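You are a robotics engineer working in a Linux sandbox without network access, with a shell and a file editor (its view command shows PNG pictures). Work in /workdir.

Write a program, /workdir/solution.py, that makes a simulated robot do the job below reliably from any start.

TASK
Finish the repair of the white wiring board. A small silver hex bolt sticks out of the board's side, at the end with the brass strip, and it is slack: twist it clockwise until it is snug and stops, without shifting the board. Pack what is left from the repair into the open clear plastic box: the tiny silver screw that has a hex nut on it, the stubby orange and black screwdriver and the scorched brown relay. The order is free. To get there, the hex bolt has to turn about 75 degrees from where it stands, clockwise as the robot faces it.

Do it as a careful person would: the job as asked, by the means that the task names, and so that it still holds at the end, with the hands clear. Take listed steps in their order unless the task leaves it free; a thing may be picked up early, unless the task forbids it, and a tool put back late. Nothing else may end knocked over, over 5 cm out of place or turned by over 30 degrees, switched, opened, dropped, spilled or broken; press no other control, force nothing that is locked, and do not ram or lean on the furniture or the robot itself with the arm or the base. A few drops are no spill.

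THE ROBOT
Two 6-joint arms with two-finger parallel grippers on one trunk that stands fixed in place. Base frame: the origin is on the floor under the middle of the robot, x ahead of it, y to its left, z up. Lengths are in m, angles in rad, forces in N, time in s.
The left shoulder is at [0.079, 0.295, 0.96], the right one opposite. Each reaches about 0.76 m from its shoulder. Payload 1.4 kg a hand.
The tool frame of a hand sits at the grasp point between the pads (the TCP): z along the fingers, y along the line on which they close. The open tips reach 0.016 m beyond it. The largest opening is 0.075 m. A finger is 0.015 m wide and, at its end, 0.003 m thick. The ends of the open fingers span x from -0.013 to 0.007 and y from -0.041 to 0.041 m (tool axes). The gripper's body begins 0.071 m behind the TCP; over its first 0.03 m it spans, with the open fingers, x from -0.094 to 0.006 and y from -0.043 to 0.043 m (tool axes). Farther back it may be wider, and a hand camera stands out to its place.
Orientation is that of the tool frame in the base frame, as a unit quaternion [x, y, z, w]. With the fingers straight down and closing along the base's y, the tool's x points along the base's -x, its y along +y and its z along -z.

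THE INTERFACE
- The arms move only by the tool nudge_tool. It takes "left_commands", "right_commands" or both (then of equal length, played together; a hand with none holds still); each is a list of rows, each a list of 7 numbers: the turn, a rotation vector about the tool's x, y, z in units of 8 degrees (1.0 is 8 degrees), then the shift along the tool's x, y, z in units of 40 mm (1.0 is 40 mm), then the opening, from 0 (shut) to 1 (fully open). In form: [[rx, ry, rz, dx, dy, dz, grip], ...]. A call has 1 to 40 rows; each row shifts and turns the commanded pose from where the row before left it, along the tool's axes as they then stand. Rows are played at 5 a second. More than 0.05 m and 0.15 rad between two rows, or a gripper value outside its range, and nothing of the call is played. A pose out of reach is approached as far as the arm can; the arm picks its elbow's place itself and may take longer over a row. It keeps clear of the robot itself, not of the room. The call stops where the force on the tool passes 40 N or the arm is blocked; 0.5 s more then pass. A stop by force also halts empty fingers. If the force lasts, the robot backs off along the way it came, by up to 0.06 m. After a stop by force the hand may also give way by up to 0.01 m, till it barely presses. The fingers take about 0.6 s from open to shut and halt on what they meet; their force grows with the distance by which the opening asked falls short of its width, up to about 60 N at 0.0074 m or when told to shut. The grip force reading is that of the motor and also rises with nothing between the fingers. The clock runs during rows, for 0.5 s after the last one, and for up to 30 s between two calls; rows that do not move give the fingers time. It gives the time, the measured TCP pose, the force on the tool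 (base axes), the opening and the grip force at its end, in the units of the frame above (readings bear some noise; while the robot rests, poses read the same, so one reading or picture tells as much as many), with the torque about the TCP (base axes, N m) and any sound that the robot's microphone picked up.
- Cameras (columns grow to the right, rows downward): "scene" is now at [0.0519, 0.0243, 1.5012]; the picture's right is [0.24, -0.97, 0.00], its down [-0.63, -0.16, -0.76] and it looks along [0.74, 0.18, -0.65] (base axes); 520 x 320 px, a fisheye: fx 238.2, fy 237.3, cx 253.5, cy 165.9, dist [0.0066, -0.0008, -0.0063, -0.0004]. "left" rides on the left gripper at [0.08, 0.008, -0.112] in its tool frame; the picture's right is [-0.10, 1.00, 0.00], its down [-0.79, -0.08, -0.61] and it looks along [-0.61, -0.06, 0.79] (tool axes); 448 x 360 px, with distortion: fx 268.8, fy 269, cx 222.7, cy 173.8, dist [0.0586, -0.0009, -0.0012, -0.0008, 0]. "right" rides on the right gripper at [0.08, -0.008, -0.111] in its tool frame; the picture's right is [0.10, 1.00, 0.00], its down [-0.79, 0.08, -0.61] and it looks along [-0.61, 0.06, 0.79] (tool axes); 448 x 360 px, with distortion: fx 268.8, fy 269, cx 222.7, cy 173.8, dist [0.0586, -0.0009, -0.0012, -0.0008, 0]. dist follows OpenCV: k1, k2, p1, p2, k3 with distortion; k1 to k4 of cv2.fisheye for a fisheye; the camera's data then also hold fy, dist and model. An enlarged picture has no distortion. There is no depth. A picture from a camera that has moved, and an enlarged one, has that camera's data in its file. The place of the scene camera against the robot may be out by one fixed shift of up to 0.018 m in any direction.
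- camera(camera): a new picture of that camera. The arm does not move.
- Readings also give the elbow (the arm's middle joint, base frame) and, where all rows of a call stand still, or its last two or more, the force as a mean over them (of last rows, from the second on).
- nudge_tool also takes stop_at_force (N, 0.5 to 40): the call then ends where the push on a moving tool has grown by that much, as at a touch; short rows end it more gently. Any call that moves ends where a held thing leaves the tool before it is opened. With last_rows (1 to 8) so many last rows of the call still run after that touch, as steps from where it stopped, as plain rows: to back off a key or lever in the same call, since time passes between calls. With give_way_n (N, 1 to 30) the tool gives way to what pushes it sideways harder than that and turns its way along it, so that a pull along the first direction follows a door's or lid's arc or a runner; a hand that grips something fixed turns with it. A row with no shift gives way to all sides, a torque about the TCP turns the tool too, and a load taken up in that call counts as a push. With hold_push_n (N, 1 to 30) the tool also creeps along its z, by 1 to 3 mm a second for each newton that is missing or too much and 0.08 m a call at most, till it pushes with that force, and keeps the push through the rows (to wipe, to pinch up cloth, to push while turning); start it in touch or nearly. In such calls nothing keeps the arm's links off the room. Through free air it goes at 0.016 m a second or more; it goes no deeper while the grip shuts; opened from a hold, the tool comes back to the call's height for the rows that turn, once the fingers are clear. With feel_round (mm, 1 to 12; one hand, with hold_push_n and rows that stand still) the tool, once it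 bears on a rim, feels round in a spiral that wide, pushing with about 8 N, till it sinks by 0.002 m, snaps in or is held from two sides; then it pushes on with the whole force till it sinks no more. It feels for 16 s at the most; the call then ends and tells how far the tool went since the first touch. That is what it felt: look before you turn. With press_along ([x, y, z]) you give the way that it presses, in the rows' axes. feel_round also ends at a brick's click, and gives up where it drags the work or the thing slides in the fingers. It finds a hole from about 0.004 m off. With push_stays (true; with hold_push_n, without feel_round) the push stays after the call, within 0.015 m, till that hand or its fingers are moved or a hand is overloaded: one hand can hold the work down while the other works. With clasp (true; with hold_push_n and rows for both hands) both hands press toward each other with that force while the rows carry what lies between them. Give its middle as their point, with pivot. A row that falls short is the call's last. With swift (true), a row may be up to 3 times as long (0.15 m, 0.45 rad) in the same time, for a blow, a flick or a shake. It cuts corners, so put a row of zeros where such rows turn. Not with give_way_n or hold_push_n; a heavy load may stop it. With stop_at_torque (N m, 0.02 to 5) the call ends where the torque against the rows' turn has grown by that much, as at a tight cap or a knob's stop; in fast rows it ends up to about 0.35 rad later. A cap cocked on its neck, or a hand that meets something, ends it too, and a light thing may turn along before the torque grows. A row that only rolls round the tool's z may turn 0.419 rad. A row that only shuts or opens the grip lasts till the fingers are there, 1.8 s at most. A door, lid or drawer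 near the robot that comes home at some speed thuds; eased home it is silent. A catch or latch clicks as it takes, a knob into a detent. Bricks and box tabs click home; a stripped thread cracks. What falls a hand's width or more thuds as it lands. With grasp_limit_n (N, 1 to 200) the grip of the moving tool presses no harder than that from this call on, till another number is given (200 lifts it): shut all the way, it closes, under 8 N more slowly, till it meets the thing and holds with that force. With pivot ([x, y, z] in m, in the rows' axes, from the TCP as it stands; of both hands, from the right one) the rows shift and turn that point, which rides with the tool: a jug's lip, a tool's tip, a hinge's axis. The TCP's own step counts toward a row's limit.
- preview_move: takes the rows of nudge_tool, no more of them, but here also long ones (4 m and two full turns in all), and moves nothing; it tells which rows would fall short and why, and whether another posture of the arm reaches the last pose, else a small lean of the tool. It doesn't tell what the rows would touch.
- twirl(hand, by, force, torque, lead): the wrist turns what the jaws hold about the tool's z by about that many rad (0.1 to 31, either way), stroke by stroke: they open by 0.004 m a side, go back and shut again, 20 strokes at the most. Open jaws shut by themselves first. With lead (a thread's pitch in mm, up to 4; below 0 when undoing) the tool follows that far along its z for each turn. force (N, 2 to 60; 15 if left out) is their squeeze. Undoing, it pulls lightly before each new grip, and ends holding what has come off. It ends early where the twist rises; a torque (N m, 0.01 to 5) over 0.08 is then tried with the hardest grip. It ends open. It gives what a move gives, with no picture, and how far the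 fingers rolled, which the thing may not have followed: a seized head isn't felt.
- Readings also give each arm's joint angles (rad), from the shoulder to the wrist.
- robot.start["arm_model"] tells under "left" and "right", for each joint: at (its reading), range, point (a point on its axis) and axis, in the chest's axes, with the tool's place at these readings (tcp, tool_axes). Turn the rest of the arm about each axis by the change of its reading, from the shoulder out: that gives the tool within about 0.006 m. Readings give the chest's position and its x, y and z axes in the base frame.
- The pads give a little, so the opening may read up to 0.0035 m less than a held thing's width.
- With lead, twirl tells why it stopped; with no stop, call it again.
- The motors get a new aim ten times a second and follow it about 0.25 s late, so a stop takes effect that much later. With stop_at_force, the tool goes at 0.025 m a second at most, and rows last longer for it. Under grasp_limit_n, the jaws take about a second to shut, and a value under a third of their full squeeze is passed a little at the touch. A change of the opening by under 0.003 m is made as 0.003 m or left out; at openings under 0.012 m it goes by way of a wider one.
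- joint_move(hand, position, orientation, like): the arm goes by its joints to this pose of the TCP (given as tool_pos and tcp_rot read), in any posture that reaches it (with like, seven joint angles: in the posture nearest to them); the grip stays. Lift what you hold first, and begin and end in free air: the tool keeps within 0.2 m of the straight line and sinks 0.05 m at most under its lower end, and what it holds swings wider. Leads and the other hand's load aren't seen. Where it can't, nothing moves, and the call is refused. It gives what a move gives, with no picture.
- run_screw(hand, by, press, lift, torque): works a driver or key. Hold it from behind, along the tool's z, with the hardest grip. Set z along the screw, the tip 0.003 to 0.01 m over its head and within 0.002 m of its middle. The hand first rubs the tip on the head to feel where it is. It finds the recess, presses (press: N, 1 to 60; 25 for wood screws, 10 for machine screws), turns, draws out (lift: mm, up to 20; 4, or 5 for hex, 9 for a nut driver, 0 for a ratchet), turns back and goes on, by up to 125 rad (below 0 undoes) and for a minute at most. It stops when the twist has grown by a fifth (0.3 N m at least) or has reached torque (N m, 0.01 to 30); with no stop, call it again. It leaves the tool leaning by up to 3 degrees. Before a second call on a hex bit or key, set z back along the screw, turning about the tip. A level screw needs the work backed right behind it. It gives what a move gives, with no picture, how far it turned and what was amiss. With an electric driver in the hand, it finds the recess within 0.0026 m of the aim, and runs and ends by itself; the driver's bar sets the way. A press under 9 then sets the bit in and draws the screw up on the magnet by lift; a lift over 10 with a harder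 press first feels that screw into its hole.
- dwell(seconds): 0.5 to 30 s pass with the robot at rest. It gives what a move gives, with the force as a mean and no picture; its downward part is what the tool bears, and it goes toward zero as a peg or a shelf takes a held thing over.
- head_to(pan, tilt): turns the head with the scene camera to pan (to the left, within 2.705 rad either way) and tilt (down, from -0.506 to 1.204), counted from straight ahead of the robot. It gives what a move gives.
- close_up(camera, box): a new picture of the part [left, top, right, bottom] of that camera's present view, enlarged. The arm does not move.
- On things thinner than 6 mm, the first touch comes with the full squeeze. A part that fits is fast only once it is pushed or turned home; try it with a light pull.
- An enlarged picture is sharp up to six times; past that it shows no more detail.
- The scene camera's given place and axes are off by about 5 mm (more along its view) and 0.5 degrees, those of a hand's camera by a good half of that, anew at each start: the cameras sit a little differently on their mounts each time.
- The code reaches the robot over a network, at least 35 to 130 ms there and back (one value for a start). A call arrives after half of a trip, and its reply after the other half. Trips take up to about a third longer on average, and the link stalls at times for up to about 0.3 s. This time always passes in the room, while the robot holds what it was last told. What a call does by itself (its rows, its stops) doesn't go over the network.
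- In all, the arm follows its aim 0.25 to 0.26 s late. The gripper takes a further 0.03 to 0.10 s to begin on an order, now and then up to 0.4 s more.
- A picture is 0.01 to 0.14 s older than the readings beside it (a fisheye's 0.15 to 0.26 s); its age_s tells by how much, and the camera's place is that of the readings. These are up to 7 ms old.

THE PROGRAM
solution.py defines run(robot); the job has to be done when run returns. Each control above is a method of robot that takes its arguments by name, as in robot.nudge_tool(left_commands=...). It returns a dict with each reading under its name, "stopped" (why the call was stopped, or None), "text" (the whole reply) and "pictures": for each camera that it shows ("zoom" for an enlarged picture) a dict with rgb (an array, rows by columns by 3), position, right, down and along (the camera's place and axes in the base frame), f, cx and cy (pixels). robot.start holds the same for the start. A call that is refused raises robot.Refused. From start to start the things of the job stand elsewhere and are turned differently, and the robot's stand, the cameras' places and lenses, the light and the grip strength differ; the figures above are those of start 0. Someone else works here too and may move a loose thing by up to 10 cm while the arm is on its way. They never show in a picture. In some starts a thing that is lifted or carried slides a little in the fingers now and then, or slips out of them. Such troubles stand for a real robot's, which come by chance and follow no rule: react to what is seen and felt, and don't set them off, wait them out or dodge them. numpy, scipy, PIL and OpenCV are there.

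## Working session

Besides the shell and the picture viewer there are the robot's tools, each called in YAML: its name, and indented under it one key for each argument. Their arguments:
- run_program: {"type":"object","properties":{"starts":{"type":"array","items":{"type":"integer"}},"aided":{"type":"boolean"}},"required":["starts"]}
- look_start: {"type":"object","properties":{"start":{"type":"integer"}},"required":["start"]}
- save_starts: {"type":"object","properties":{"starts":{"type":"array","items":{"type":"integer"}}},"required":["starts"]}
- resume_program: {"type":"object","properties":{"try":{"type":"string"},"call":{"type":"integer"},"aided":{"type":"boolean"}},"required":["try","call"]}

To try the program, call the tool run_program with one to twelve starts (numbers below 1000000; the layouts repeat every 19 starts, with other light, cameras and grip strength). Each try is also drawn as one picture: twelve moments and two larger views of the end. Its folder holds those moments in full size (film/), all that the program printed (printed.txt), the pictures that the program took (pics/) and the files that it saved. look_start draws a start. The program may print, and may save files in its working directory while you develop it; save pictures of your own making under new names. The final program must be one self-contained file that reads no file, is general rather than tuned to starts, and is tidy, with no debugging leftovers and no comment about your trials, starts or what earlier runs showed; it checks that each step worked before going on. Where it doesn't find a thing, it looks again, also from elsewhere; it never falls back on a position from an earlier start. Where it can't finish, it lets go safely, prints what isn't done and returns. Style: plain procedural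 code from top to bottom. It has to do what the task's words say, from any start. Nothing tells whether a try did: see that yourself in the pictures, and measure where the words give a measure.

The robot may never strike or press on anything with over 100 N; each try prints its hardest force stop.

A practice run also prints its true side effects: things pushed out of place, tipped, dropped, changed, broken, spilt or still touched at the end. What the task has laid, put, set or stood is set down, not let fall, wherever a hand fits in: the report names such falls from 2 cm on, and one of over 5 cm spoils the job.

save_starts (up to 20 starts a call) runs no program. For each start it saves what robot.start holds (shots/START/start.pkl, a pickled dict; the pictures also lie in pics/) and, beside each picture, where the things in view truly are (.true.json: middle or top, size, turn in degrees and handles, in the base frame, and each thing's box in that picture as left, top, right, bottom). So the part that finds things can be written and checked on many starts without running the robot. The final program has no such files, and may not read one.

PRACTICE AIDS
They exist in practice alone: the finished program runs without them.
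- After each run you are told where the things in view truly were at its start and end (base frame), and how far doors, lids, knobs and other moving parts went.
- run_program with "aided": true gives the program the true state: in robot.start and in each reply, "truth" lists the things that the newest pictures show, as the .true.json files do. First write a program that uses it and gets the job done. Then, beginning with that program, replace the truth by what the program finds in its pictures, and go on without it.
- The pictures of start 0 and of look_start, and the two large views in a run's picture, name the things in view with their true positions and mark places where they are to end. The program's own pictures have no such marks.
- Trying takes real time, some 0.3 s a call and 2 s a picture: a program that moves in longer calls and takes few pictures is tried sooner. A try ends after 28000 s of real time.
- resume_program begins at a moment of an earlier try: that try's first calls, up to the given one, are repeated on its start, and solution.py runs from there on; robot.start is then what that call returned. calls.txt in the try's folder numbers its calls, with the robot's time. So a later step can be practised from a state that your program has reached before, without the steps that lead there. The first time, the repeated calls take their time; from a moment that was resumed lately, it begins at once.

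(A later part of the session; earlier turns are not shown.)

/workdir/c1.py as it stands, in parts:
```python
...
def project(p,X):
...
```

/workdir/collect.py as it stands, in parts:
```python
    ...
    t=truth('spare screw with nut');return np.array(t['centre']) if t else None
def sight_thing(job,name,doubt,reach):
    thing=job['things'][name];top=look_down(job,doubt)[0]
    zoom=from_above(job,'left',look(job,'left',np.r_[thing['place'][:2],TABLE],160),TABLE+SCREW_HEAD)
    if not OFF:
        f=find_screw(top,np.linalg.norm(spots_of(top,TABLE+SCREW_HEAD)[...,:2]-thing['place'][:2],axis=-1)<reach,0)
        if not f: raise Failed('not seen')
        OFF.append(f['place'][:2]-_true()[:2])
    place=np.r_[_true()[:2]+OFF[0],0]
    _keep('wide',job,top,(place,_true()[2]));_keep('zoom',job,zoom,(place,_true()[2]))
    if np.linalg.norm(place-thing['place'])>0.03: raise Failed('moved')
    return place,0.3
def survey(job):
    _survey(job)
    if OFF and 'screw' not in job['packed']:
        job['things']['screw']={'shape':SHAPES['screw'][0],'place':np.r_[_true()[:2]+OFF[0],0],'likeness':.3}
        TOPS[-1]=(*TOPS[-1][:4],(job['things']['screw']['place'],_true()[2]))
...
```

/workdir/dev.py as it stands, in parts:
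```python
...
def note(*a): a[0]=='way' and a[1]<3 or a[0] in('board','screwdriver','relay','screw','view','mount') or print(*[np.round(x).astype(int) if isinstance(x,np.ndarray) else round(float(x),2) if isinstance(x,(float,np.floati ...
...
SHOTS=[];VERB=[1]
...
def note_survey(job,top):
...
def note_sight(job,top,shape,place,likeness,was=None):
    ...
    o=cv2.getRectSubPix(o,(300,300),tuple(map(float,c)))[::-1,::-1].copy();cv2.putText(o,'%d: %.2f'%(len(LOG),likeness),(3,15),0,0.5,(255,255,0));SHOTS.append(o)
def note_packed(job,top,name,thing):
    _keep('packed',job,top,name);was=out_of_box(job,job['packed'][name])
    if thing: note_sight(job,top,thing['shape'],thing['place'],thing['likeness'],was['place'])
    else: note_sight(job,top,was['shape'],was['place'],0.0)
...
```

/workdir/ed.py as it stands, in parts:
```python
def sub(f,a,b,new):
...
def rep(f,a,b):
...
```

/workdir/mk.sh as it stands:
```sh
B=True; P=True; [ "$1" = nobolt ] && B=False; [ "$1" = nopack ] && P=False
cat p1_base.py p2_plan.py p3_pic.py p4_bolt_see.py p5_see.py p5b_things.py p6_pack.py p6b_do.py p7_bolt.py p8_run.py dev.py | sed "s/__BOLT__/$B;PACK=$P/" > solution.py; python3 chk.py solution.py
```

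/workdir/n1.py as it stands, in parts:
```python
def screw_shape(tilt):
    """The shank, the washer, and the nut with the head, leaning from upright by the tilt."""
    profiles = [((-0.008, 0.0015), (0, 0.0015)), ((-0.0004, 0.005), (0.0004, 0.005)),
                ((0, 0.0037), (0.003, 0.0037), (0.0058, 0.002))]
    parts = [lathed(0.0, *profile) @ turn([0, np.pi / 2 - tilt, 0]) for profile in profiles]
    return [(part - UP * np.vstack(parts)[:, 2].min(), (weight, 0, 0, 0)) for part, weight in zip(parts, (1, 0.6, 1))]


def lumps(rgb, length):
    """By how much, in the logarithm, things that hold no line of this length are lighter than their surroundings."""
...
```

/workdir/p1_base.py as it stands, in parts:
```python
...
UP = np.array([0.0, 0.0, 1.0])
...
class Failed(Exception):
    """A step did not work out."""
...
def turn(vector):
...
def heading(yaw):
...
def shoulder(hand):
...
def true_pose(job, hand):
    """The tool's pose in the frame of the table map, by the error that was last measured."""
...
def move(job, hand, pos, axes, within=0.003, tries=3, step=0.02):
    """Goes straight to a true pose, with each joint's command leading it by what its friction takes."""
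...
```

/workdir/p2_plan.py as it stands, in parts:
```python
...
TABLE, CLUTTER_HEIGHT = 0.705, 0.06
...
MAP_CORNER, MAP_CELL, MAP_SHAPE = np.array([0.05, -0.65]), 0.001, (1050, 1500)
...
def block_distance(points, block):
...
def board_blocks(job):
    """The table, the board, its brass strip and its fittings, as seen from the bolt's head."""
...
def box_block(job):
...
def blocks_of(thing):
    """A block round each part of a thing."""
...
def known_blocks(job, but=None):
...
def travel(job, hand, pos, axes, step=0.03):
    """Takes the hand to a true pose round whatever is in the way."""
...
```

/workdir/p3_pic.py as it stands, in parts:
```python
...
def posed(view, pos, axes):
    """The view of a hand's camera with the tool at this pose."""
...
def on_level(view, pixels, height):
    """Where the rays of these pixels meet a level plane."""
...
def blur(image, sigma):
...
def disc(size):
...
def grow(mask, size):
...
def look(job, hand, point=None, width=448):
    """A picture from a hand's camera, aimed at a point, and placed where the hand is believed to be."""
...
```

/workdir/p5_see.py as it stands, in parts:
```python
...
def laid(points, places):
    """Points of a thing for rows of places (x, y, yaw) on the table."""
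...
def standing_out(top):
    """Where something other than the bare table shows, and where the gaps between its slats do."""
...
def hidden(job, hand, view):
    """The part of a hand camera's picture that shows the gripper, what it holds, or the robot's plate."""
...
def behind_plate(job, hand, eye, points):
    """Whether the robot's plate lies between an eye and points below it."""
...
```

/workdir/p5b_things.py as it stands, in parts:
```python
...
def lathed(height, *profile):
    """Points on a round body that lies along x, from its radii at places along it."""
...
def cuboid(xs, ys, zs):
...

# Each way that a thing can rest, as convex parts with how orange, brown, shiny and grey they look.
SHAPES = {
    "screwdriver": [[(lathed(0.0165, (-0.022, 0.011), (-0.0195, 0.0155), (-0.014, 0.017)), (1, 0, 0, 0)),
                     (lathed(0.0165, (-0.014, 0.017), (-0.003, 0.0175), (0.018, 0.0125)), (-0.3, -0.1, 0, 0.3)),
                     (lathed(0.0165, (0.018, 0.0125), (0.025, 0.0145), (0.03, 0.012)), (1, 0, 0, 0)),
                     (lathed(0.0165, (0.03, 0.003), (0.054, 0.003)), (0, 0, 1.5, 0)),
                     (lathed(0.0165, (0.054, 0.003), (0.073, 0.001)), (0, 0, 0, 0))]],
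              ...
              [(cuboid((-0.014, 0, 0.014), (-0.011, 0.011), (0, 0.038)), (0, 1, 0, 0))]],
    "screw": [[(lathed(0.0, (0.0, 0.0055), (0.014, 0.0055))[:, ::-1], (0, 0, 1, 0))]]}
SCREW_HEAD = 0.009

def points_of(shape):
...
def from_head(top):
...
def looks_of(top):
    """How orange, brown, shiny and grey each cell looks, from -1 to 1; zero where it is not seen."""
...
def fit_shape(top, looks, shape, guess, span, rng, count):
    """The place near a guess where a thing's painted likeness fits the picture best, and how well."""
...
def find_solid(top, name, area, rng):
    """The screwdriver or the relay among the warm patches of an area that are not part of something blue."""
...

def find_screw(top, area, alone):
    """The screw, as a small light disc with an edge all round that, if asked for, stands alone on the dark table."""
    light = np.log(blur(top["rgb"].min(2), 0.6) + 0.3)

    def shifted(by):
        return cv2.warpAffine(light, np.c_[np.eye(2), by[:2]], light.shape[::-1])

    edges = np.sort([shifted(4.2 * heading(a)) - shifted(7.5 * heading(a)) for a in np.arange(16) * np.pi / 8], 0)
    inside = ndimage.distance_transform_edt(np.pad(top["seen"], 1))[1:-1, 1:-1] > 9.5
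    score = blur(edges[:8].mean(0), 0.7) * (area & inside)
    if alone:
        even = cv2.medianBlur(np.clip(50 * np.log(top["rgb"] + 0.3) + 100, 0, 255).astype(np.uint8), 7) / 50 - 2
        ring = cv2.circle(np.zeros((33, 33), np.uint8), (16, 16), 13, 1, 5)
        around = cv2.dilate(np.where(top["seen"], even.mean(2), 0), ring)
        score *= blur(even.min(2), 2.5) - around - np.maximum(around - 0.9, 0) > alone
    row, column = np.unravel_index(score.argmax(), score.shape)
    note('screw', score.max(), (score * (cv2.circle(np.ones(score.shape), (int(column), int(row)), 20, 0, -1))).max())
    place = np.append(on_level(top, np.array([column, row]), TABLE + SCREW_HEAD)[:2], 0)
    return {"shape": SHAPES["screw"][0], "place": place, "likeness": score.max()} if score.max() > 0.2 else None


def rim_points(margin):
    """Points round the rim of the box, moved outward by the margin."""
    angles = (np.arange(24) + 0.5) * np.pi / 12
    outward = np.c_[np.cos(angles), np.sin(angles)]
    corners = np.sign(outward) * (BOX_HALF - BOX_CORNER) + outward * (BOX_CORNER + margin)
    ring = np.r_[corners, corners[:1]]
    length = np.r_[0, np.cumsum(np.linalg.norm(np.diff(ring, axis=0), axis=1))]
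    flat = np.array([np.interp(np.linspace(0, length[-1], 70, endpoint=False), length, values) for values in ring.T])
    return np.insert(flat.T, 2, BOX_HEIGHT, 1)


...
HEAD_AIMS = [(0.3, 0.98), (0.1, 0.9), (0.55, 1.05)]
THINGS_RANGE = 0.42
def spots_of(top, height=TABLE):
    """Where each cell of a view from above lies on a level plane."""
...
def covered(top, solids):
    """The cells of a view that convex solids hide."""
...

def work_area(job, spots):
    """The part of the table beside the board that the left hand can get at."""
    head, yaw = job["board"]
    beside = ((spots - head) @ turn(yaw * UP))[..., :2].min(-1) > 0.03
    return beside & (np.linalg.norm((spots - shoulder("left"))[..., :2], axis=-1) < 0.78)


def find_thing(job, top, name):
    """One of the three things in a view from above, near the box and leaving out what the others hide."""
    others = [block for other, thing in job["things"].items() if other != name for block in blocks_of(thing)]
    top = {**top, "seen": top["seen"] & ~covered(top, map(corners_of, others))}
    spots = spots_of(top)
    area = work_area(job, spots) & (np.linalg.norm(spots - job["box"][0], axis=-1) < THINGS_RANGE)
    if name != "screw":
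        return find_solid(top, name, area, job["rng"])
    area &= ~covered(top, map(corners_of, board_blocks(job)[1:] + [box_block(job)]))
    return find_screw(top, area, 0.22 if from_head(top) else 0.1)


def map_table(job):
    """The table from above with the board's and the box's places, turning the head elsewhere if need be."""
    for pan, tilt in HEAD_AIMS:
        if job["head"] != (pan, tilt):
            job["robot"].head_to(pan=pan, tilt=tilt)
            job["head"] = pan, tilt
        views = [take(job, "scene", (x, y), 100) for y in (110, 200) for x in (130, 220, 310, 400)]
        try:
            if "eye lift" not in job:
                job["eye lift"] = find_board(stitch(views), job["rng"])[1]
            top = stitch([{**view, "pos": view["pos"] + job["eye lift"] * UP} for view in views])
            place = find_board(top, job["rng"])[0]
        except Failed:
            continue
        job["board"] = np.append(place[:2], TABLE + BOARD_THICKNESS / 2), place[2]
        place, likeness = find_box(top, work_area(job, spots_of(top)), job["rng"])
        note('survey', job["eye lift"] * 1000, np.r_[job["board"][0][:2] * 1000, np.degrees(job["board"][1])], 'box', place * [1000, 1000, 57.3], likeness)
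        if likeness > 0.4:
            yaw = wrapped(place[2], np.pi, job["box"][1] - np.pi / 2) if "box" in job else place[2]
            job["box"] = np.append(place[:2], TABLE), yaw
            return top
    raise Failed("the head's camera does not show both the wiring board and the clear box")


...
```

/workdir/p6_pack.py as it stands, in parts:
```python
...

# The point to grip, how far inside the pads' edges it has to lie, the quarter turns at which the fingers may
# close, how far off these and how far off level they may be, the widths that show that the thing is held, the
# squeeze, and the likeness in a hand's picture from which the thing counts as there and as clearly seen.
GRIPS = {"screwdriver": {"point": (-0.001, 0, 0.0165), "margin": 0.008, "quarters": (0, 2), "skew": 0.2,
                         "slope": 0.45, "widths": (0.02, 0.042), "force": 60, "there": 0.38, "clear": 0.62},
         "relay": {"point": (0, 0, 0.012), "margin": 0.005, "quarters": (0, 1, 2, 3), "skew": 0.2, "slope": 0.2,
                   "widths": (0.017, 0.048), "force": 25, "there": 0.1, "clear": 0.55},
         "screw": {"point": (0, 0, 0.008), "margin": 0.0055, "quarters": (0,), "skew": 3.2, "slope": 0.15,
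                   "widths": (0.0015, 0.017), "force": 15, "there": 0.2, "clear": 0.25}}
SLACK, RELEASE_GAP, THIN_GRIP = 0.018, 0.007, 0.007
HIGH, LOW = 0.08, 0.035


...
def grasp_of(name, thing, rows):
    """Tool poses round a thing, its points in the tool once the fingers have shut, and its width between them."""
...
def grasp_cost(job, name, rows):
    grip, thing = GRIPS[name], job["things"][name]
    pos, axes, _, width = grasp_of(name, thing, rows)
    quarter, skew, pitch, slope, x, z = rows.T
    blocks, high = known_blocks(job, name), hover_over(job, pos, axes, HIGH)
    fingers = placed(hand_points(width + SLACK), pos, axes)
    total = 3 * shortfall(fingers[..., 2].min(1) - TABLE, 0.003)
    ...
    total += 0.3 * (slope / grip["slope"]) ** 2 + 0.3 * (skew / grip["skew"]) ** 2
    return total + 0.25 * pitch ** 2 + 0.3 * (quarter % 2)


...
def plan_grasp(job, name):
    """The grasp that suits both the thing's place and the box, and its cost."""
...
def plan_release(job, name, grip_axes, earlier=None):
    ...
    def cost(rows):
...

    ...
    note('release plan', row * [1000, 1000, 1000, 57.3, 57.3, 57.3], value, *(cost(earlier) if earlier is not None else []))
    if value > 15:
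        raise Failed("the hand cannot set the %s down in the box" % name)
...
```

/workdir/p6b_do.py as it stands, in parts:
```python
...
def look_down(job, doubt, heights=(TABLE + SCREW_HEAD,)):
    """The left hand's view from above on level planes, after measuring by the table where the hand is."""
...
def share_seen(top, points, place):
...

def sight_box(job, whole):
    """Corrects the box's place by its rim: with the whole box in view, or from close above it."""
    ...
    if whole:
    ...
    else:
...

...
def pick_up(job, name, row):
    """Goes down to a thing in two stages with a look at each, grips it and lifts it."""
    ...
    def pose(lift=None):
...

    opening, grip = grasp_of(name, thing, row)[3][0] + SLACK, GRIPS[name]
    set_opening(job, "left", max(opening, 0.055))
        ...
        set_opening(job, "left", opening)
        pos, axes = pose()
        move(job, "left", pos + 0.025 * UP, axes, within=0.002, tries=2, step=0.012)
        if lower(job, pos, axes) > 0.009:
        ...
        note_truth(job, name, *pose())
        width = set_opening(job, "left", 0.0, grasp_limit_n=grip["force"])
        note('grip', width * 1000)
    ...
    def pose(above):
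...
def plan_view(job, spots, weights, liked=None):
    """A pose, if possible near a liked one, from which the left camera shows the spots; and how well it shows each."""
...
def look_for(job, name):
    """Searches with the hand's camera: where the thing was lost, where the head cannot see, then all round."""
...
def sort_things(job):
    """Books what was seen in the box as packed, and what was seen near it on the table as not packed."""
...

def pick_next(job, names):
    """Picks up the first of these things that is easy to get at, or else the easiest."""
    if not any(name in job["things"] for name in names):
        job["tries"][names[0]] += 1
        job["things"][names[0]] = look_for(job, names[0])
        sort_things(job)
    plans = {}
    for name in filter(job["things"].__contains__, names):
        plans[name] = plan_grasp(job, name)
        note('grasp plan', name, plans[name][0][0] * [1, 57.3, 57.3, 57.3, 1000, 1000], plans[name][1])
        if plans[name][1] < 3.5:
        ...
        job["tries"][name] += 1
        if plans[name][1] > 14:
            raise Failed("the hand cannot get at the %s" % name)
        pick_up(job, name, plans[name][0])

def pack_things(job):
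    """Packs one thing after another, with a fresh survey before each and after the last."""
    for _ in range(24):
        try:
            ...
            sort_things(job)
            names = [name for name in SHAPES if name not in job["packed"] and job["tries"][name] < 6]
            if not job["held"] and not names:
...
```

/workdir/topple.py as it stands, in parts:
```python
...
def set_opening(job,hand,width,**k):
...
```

View /workdir/v/a.png

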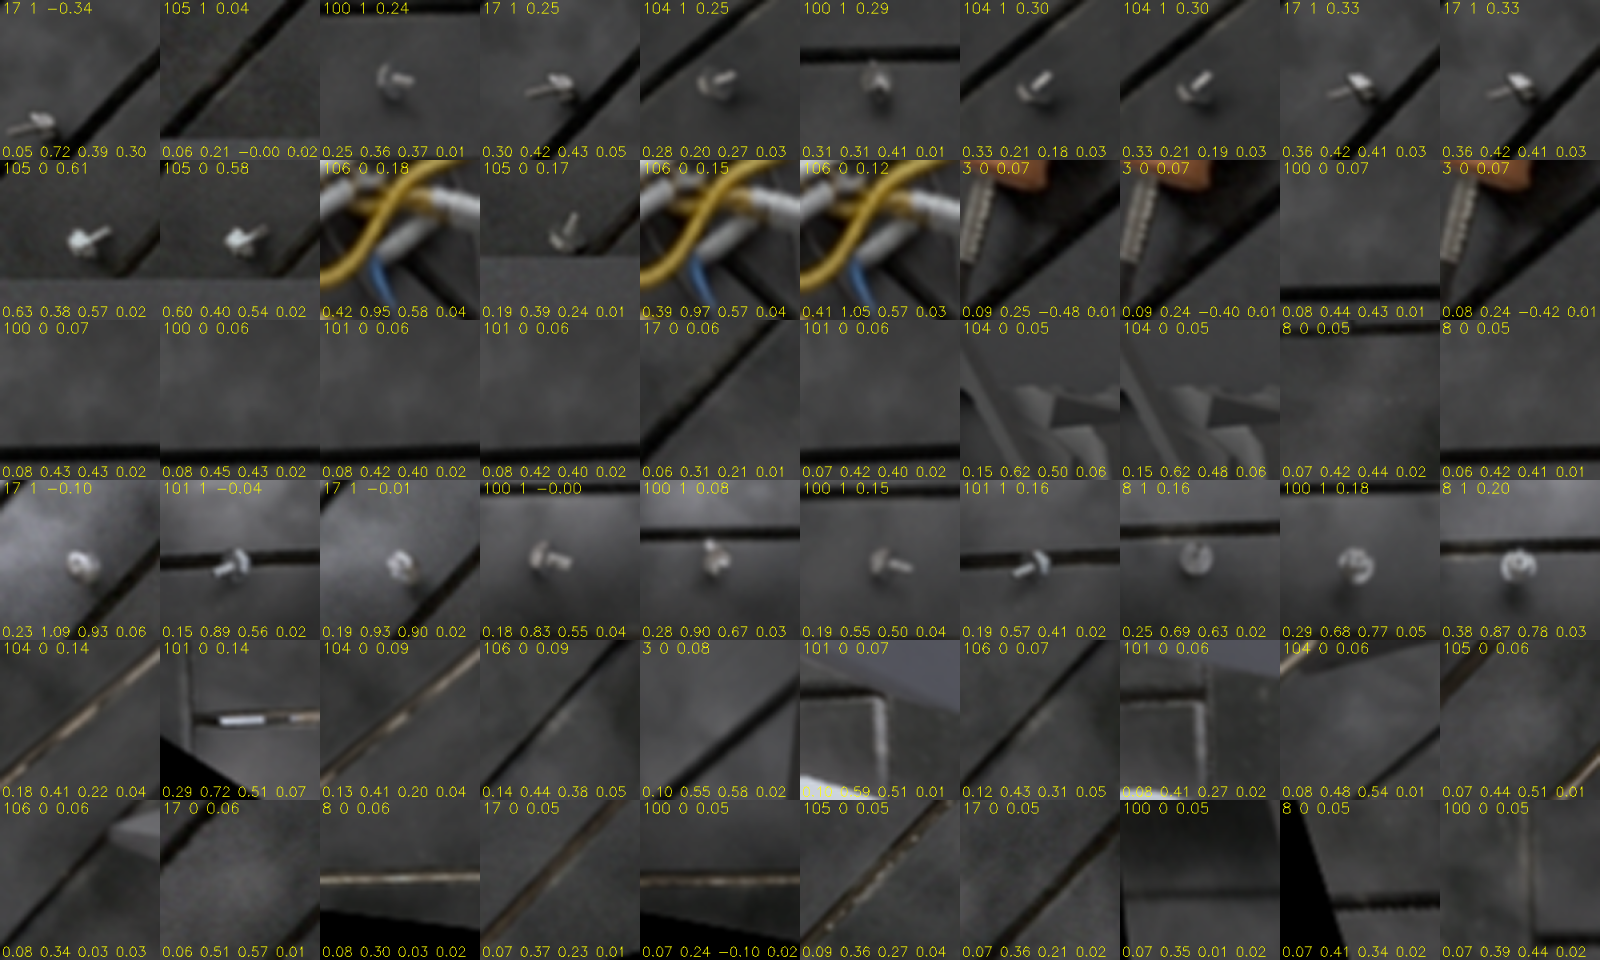

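```bash
cd /workdir && sed -i 's/SCREW_HEAD/SCREW_MIDDLE/g' p5b_things.py p6b_do.py p6_pack.py collect.py && python3 - <<'EOF'
from ed import *
f='p5b_things.py'
rep(f,'''# Each way that a thing can rest, as convex parts with how orange, brown, shiny and grey they look.''','''def screw_shape(tilt):
    """The shank, the washer, and the nut with the head, leaning from upright by the tilt."""
    profiles = [((-0.008, 0.0015), (0, 0.0015)), ((-0.0004, 0.005), (0.0004, 0.005)),
                ((0, 0.0037), (0.003, 0.0037), (0.0058, 0.002))]
    parts = [lathed(0.0, *profile) @ turn([0, np.pi / 2 - tilt, 0]) for profile in profiles]
    return [(part - UP * np.vstack(parts)[:, 2].min(), (light, 0, 0, 0)) for part, light in zip(parts, (1.3, 0.6, 1))]


# Each way that a thing can rest, as convex parts with how orange (the screw: light), brown, shiny and grey they look.''')
rep(f,'''[[(lathed(0.0, (0.0, 0.0055), (0.014, 0.0055))[:, ::-1], (0, 0, 1, 0))]]}
SCREW_MIDDLE = 0.009''','''[screw_shape(tilt) for tilt in (0.0, 1.1, 1.97)]}
UPRIGHT_SCREW, SCREW_MIDDLE = SHAPES["screw"][0], 0.008''')
sub(f,'def find_screw(','def rim_points','''def lumps(rgb, radius):
    """By how much, in the logarithm, things that reach no farther than the radius are lighter than their ground."""
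    light = np.log(blur(rgb.min(2), radius / 22) + 0.3)
    ground = np.full_like(light, -9)
    for angle in np.arange(24) * np.pi / 24:
        end = np.round(radius * heading(angle)[:2]).astype(int)
        line = cv2.line(np.zeros((2 * radius + 1,) * 2, np.uint8), (radius - end).tolist(), (radius + end).tolist(), 1)
        ground = np.maximum(ground, cv2.morphologyEx(cv2.dilate(light, disc(3)), cv2.MORPH_OPEN, line))
    return np.clip(light - ground, 0, 1)


def find_lumps(top, area):
    """The places of up to three small light things that lie alone on the dark table, the clearest first."""
    lump = blur(lumps(top["rgb"], 10) * top["seen"], 2.5)
    even = cv2.medianBlur(np.clip(50 * np.log(top["rgb"].mean(2) + 0.3) + 100, 0, 255).astype(np.uint8), 7) / 50 - 2
    ground = cv2.dilate(even * top["seen"], cv2.circle(np.zeros((33, 33), np.uint8), (16, 16), 13, 1, 5))
    others = cv2.dilate(lump, cv2.circle(np.zeros((51, 51), np.uint8), (25, 25), 19, 1, 10))
    score = lump - others - np.maximum(ground - (0.55 if from_head(top) else 0.9), 0)
    inside = ndimage.distance_transform_edt(np.pad(top["seen"], 1))[1:-1, 1:-1] > 7
    peaks = np.argwhere((lump == cv2.dilate(lump, disc(21))) & (score > 0.13) & area & inside)
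    peaks = peaks[np.argsort(-score[tuple(peaks.T)])[:3]]
    note('lumps', score[tuple(peaks.T)] * 100)
    return on_level(top, peaks[:, ::-1], TABLE + SCREW_MIDDLE) * [1, 1, 0]


def fit_screw(job, guess, reach, shapes):
    """How the screw rests within reach of a guessed place, by an enlarged picture from the left hand."""
    point, eye = np.append(guess[:2], TABLE + SCREW_MIDDLE), posed(job["eye"]["left"], *true_pose(job, "left"))
    view = look(job, "left", point, int(np.clip(43 / np.linalg.norm(point - eye["pos"]), 80, 448)))
    view["seen"] = ~hidden(job, "left", view)
    view = without_others(job, view, "screw")
    lump = cv2.morphologyEx(lumps(view["rgb"] / (np.median(view["rgb"]) + 1), 30), cv2.MORPH_CLOSE, disc(5))
    looks = (np.clip(lump / 0.08 - 1, -1, 1) * view["seen"])[..., None] * np.float32([1, 0, 0, 0])
    spots = spots_of(view, point[2])
    score = (blur(looks[..., 0], 9) + 1) * (np.linalg.norm(spots - point, axis=-1) < reach) * ~grow(~view["seen"], 21)
    guess = np.append(spots.reshape(-1, 3)[score.argmax(), :2], guess[2])
    found = [(shape, *fit_shape(view, looks, shape, guess, np.array([0.004, 0.004, 3.4 * (shape is not UPRIGHT_SCREW)]),
                                job["rng"], 500)) for shape in shapes]
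    shape, place, likeness = max(found, key=lambda one: one[2] + 0.01 * (one[0] is UPRIGHT_SCREW))
    note_screw(job, view, shape, place, [one[2] for one in found])
    return {"shape": shape, "place": place, "likeness": likeness}


''')
sub(f,'def work_area','def map_table','''def work_area(job, spots):
    """The part of the table beside the board that the left hand can get at."""
    head, yaw = job["board"]
    local = (spots - head) @ turn(yaw * UP)
    beside = (local[..., :2].min(-1) > 0.03) & (local[..., 0] < 0.56)
    return beside & (np.linalg.norm((spots - shoulder("left"))[..., :2], axis=-1) < 0.78)


def without_others(job, view, name):
    """A view without the parts that the other things hide; for the screw, also those that the board and the box do."""
    blocks = [block for other, thing in job["things"].items() if other != name for block in blocks_of(thing)]
    if name == "screw":
        blocks += board_blocks(job)[1:] + [box_block(job)]
    return {**view, "seen": view["seen"] & ~covered(view, map(corners_of, blocks))}


def find_thing(job, top, name):
    """One of the three things near the box, in a view from above."""
    top, spots = without_others(job, top, name), spots_of(top)
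    area = work_area(job, spots) & (np.linalg.norm(spots - job["box"][0], axis=-1) < THINGS_RANGE)
    if name != "screw":
        return find_solid(top, name, area, job["rng"])
    for place in find_lumps(top, area):
        if from_head(top):
            return {"shape": UPRIGHT_SCREW, "place": place, "likeness": 0.0}
        thing = fit_screw(job, place, 0.008, SHAPES[name])
        if thing["likeness"] > 0.35:
            return thing
    return None


''')
rep(f,'''    for pan, tilt in HEAD_AIMS:''','''    for pan, tilt in sorted(HEAD_AIMS, key=lambda aim: aim != job["head"]):''')
sub(f,'def survey(job)','','''def chart(job):
    """Marks on the map what else stands on the table, where its slats show, and what the head cannot see."""
    top = job["map"]
    spots = spots_of(top)
    job["shaded"] = behind_plate(job, "left", top["pos"], spots) | ~top["seen"]
    known = covered(top, map(corners_of, known_blocks(job)[1:]))
    table = block_distance(spots - 0.02 * UP, board_blocks(job)[0]) < -0.01
    things, lines = standing_out(top)
    things &= table & ~grow(known, 21) & ~grow(job["shaded"], 31)
    job["clutter"] = MAP_CELL * (ndimage.distance_transform_edt(~things) - ndimage.distance_transform_edt(things))
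    job["bare"] = table & ~grow(known | job["shaded"] | things, 9)
    job["lines"] = [blur(lines & job["bare"], 4.5) * 3.2, blur(lines & job["bare"], 1.3) * 1.25]


def survey(job):
    """Finds the board, the box, the things and all else that is on the table."""
    job["map"], job["things"] = map_table(job), {}
    for name in SHAPES:
        thing = None if job["held"] and job["held"]["name"] == name else find_thing(job, job["map"], name)
        if thing:
            job["things"][name] = thing
    note('things', *[x for n, t in job["things"].items() for x in (n, t["place"] * [1000, 1000, 57.3], t["likeness"])])
    note_survey(job, job["map"])
    chart(job)
''')
f='p6_pack.py'
sub(f,'# The point to grip','SLACK,','''# The point to grip, how far inside the pads' edges it has to lie, the quarter turns at which the fingers may
# close, how far off these and how far off level they may be, the widths that show that the thing is held, the
# squeeze, and the likeness in a hand's picture from which the thing counts as still there, as found and as clear.
GRIPS = {"screwdriver": {"point": (-0.001, 0, 0.0165), "margin": 0.008, "quarters": (0, 2), "skew": 0.2, "slope": 0.45,
                         "widths": (0.02, 0.042), "force": 60, "there": 0.38, "found": 0.38, "clear": 0.62},
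         "relay": {"point": (0, 0, 0.012), "margin": 0.005, "quarters": (0, 1, 2, 3), "skew": 0.2, "slope": 0.2,
                   "widths": (0.017, 0.048), "force": 25, "there": 0.1, "found": 0.1, "clear": 0.55},
         "screw": {"point": (0, 0, 0.007), "margin": 0.0055, "quarters": (0,), "skew": 3.4, "slope": 0.1,
                   "widths": (0.0015, 0.017), "force": 15, "there": 0.08, "found": 0.25, "clear": 0.45}}
''')
rep(f,'''    return total + 0.25 * pitch ** 2 + 0.3 * (quarter % 2)''','''    total += 4 * np.sin(skew) ** 2 * (name == "screw" and thing["shape"] is not UPRIGHT_SCREW)
    return total + 0.25 * pitch ** 2 + 0.3 * (quarter % 2)''')
f='p6b_do.py'
sub(f,'def sight_thing','def sight_box','''def sight_thing(job, name, close):
    """Checks in the hand's picture that a thing is still there, and corrects its place if it shows well enough."""
    thing, grip = job["things"][name], GRIPS[name]
    top, reach = look_down(job, 0.005 if close else 0.012)[0], 0.01 if close else 0.022
    span = np.array([reach, reach, 4.0 if name == "screw" and not close else 0.3])
    if name == "screw":
        seen = fit_screw(job, thing["place"], reach, [thing["shape"]] if close else SHAPES[name])
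    else:
        place, likeness = fit_shape(top, looks_of(top), thing["shape"], thing["place"], span, job["rng"], 900)
        seen = {"shape": thing["shape"], "place": place, "likeness": likeness}
    note_sight(job, top, seen["shape"], seen["place"], seen["likeness"], thing["place"])
    within = np.abs((seen["place"] - thing["place"]) / span).max() < 0.9
    if within and seen["likeness"] > grip["clear" if close else "found"]:
        thing.update(seen)
    elif not close or seen["likeness"] < grip["there"] * share_seen(top, points_of(thing["shape"]), seen["place"]):
        raise Failed("the %s does not show where it was" % name)


''')
sub(f,'''    opening, grip = grasp_of(name, thing, row)[3][0] + SLACK''','''        pos, axes = pose()
        move(job, "left", pos + 0.025''','''    set_opening(job, "left", 0.06)
    outline = laid(np.vstack([points_of(thing["shape"]), cuboid(*[(-0.02, 0.02)] * 2, [0] * 9)]), thing["place"][None])[0]
    aside = job["rng"].uniform(-0.03, 0.03, 3) * (job["tries"][name] > 1)
    travel(job, "left", *plan_view(job, outline, np.ones(len(outline)), (pose(HIGH)[0] + aside, pose()[1]))[:2])
    sight_thing(job, name, False)
    if name == "screw" and thing["shape"] is not UPRIGHT_SCREW:
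        row = min(plan_grasp(job, name), (row, HOPELESS), key=lambda plan: plan[1])[0]
    opening = grasp_of(name, thing, row)[3][0] + SLACK
    travel(job, "left", *pose(LOW), step=0.02)
    try:
        sight_thing(job, name, True)
        set_opening(job, "left", opening)
''')
rep(f,'grasp_limit_n=grip["force"]','grasp_limit_n=GRIPS[name]["force"]')
rep(f,'plans[name][1] > 14','plans[name][1] > HOPELESS')
rep('p6_pack.py','HIGH, LOW = 0.08, 0.035','HIGH, LOW = 0.08, 0.035\nHOPELESS = 14')
rep('p6_pack.py','if value > 15:','if value > HOPELESS:')
sub(f,'def pick_next','    plans = {}','''def pick_next(job, names):
    """Picks up the first of these things that is easy to get at, or else the easiest; doubts the head after misses."""
    trusted = [name for name in names if name in job["things"] and job["tries"][name] % 4 != 3]
    if not trusted:
        trusted = names[:1]
        job["tries"][names[0]] += 1
        job["things"][names[0]] = look_for(job, names[0])
        sort_things(job)
        chart(job)
''')
rep(f,'filter(job["things"].__contains__, names)','filter(job["things"].__contains__, trusted)')
rep(f,'job["tries"][name] < 6','job["tries"][name] < 9')
rep(f,'for _ in range(24):','for _ in range(30):')
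rep(f,'''        pick_up(job, name, plans[name][0])''','''        job["lost"][name] = np.append(job["things"][name]["place"][:2], TABLE)
        pick_up(job, name, plans[name][0])''')
rep('dev.py','def note_packed','''def note_screw(job,view,shape,place,all):
    note(' screw fit',np.array(all)*100);c=project(view,np.r_[place[:2],TABLE+.006])
    a=cv2.resize(cv2.getRectSubPix((view['rgb']*np.where(view['seen'],1,.5)[...,None]).astype(np.uint8),(150,150),tuple(map(float,c))),(300,300),interpolation=cv2.INTER_CUBIC)
    for p,_ in shape: cv2.polylines(a,[cv2.convexHull((((project(view,laid(p,place[None])[0])-c)*2+149.5)*16).astype(np.int32))],True,(0,255,0),1,cv2.LINE_AA,4)
    SHOTS.append(a)
def note_packed''')
EOF
sed -i 's/=6$/=9/' topple.py; sh mk.sh nobolt; ls runs/019_start105/pics | head -30 | tr '\n' ' '; cat runs/019_start105/pics/004_zoom.json
```

```text
unused ['NM', 'VERB', 'screw_shape', 'tag'] 1715 lines
000_left.json 000_left.png 000_right.json 000_right.png 000_scene.json 000_scene.png 004_zoom.json 004_zoom.png 006_zoom.json 006_zoom.png 012_zoom.json 012_zoom.png 014_zoom.json 014_zoom.png 020_zoom.json 020_zoom.png 021_zoom.json 021_zoom.png 022_zoom.json 022_zoom.png 023_zoom.json 023_zoom.png 024_zoom.json 024_zoom.png 025_zoom.json 025_zoom.png 026_zoom.json 026_zoom.png 027_zoom.json 027_zoom.png {"position": [0.2974, 0.3579, 1.0451], "right": [-0.1505, 0.9845, 0.0893], "down": [-0.1152, -0.1073, 0.9876], "along": [0.9819, 0.1383, 0.1296], "f": 606.7, "cx": 216.5, "cy": 231.7, "age_s": 0.019}
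```

```bash
cd /workdir && ls && cat mk.sh && wc -l p*.py dev.py
```

```text
R.pkl
S.pkl
bl.py
c1.py
c2.py
chk.py
collect.py
dev.py
e1.py
e2.py
e3.py
e4.py
ed.py
fr.py
fr2.py
fr3.py
ik2.py
kin.py
lg.py
lib0.py
mk.sh
mont.py
mounts.pkl
n1.py
o0.txt
o1.txt
ortho.py
p1_base.py
p2_plan.py
p3_pic.py
p4_bolt_see.py
p4_old.py
p5_see.py
p5b_things.py
p6_pack.py
p6b_do.py
p7_bolt.py
p8_run.py
pics
rp.py
runs
shots
show.py
solution.py
start0
t1.py
t10.py
t11.py
t12.py
t13.py
t14.py
t15.py
t16.py
t17.py
t18.py
t19.py
t2.py
t20.py
t21.py
t22.py
t23.py
t24.py
t25.py
t26.py
t27.py
t28.py
t29.py
t3.py
t30.py
t31.py
t32.py
t33.py
t34.py
t35.py
t36.py
t37.py
t38.py
t39.py
t4.py
t40.py
t5.py
t6.py
t7.py
t8.py
t9.py
topple.py
v
B=True; P=True; [ "$1" = nobolt ] && B=False; [ "$1" = nopack ] && P=False
cat p1_base.py p2_plan.py p3_pic.py p4_bolt_see.py p5_see.py p5b_things.py p6_pack.py p6b_do.py p7_bolt.py p8_run.py dev.py | sed "s/__BOLT__/$B;PACK=$P/" > solution.py; python3 chk.py solution.py
  146 p1_base.py
  184 p2_plan.py
  121 p3_pic.py
   66 p4_bolt_see.py
   59 p4_old.py
  179 p5_see.py
  317 p5b_things.py
  150 p6_pack.py
  290 p6b_do.py
  158 p7_bolt.py
   32 p8_run.py
   72 dev.py
 1774 total
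```

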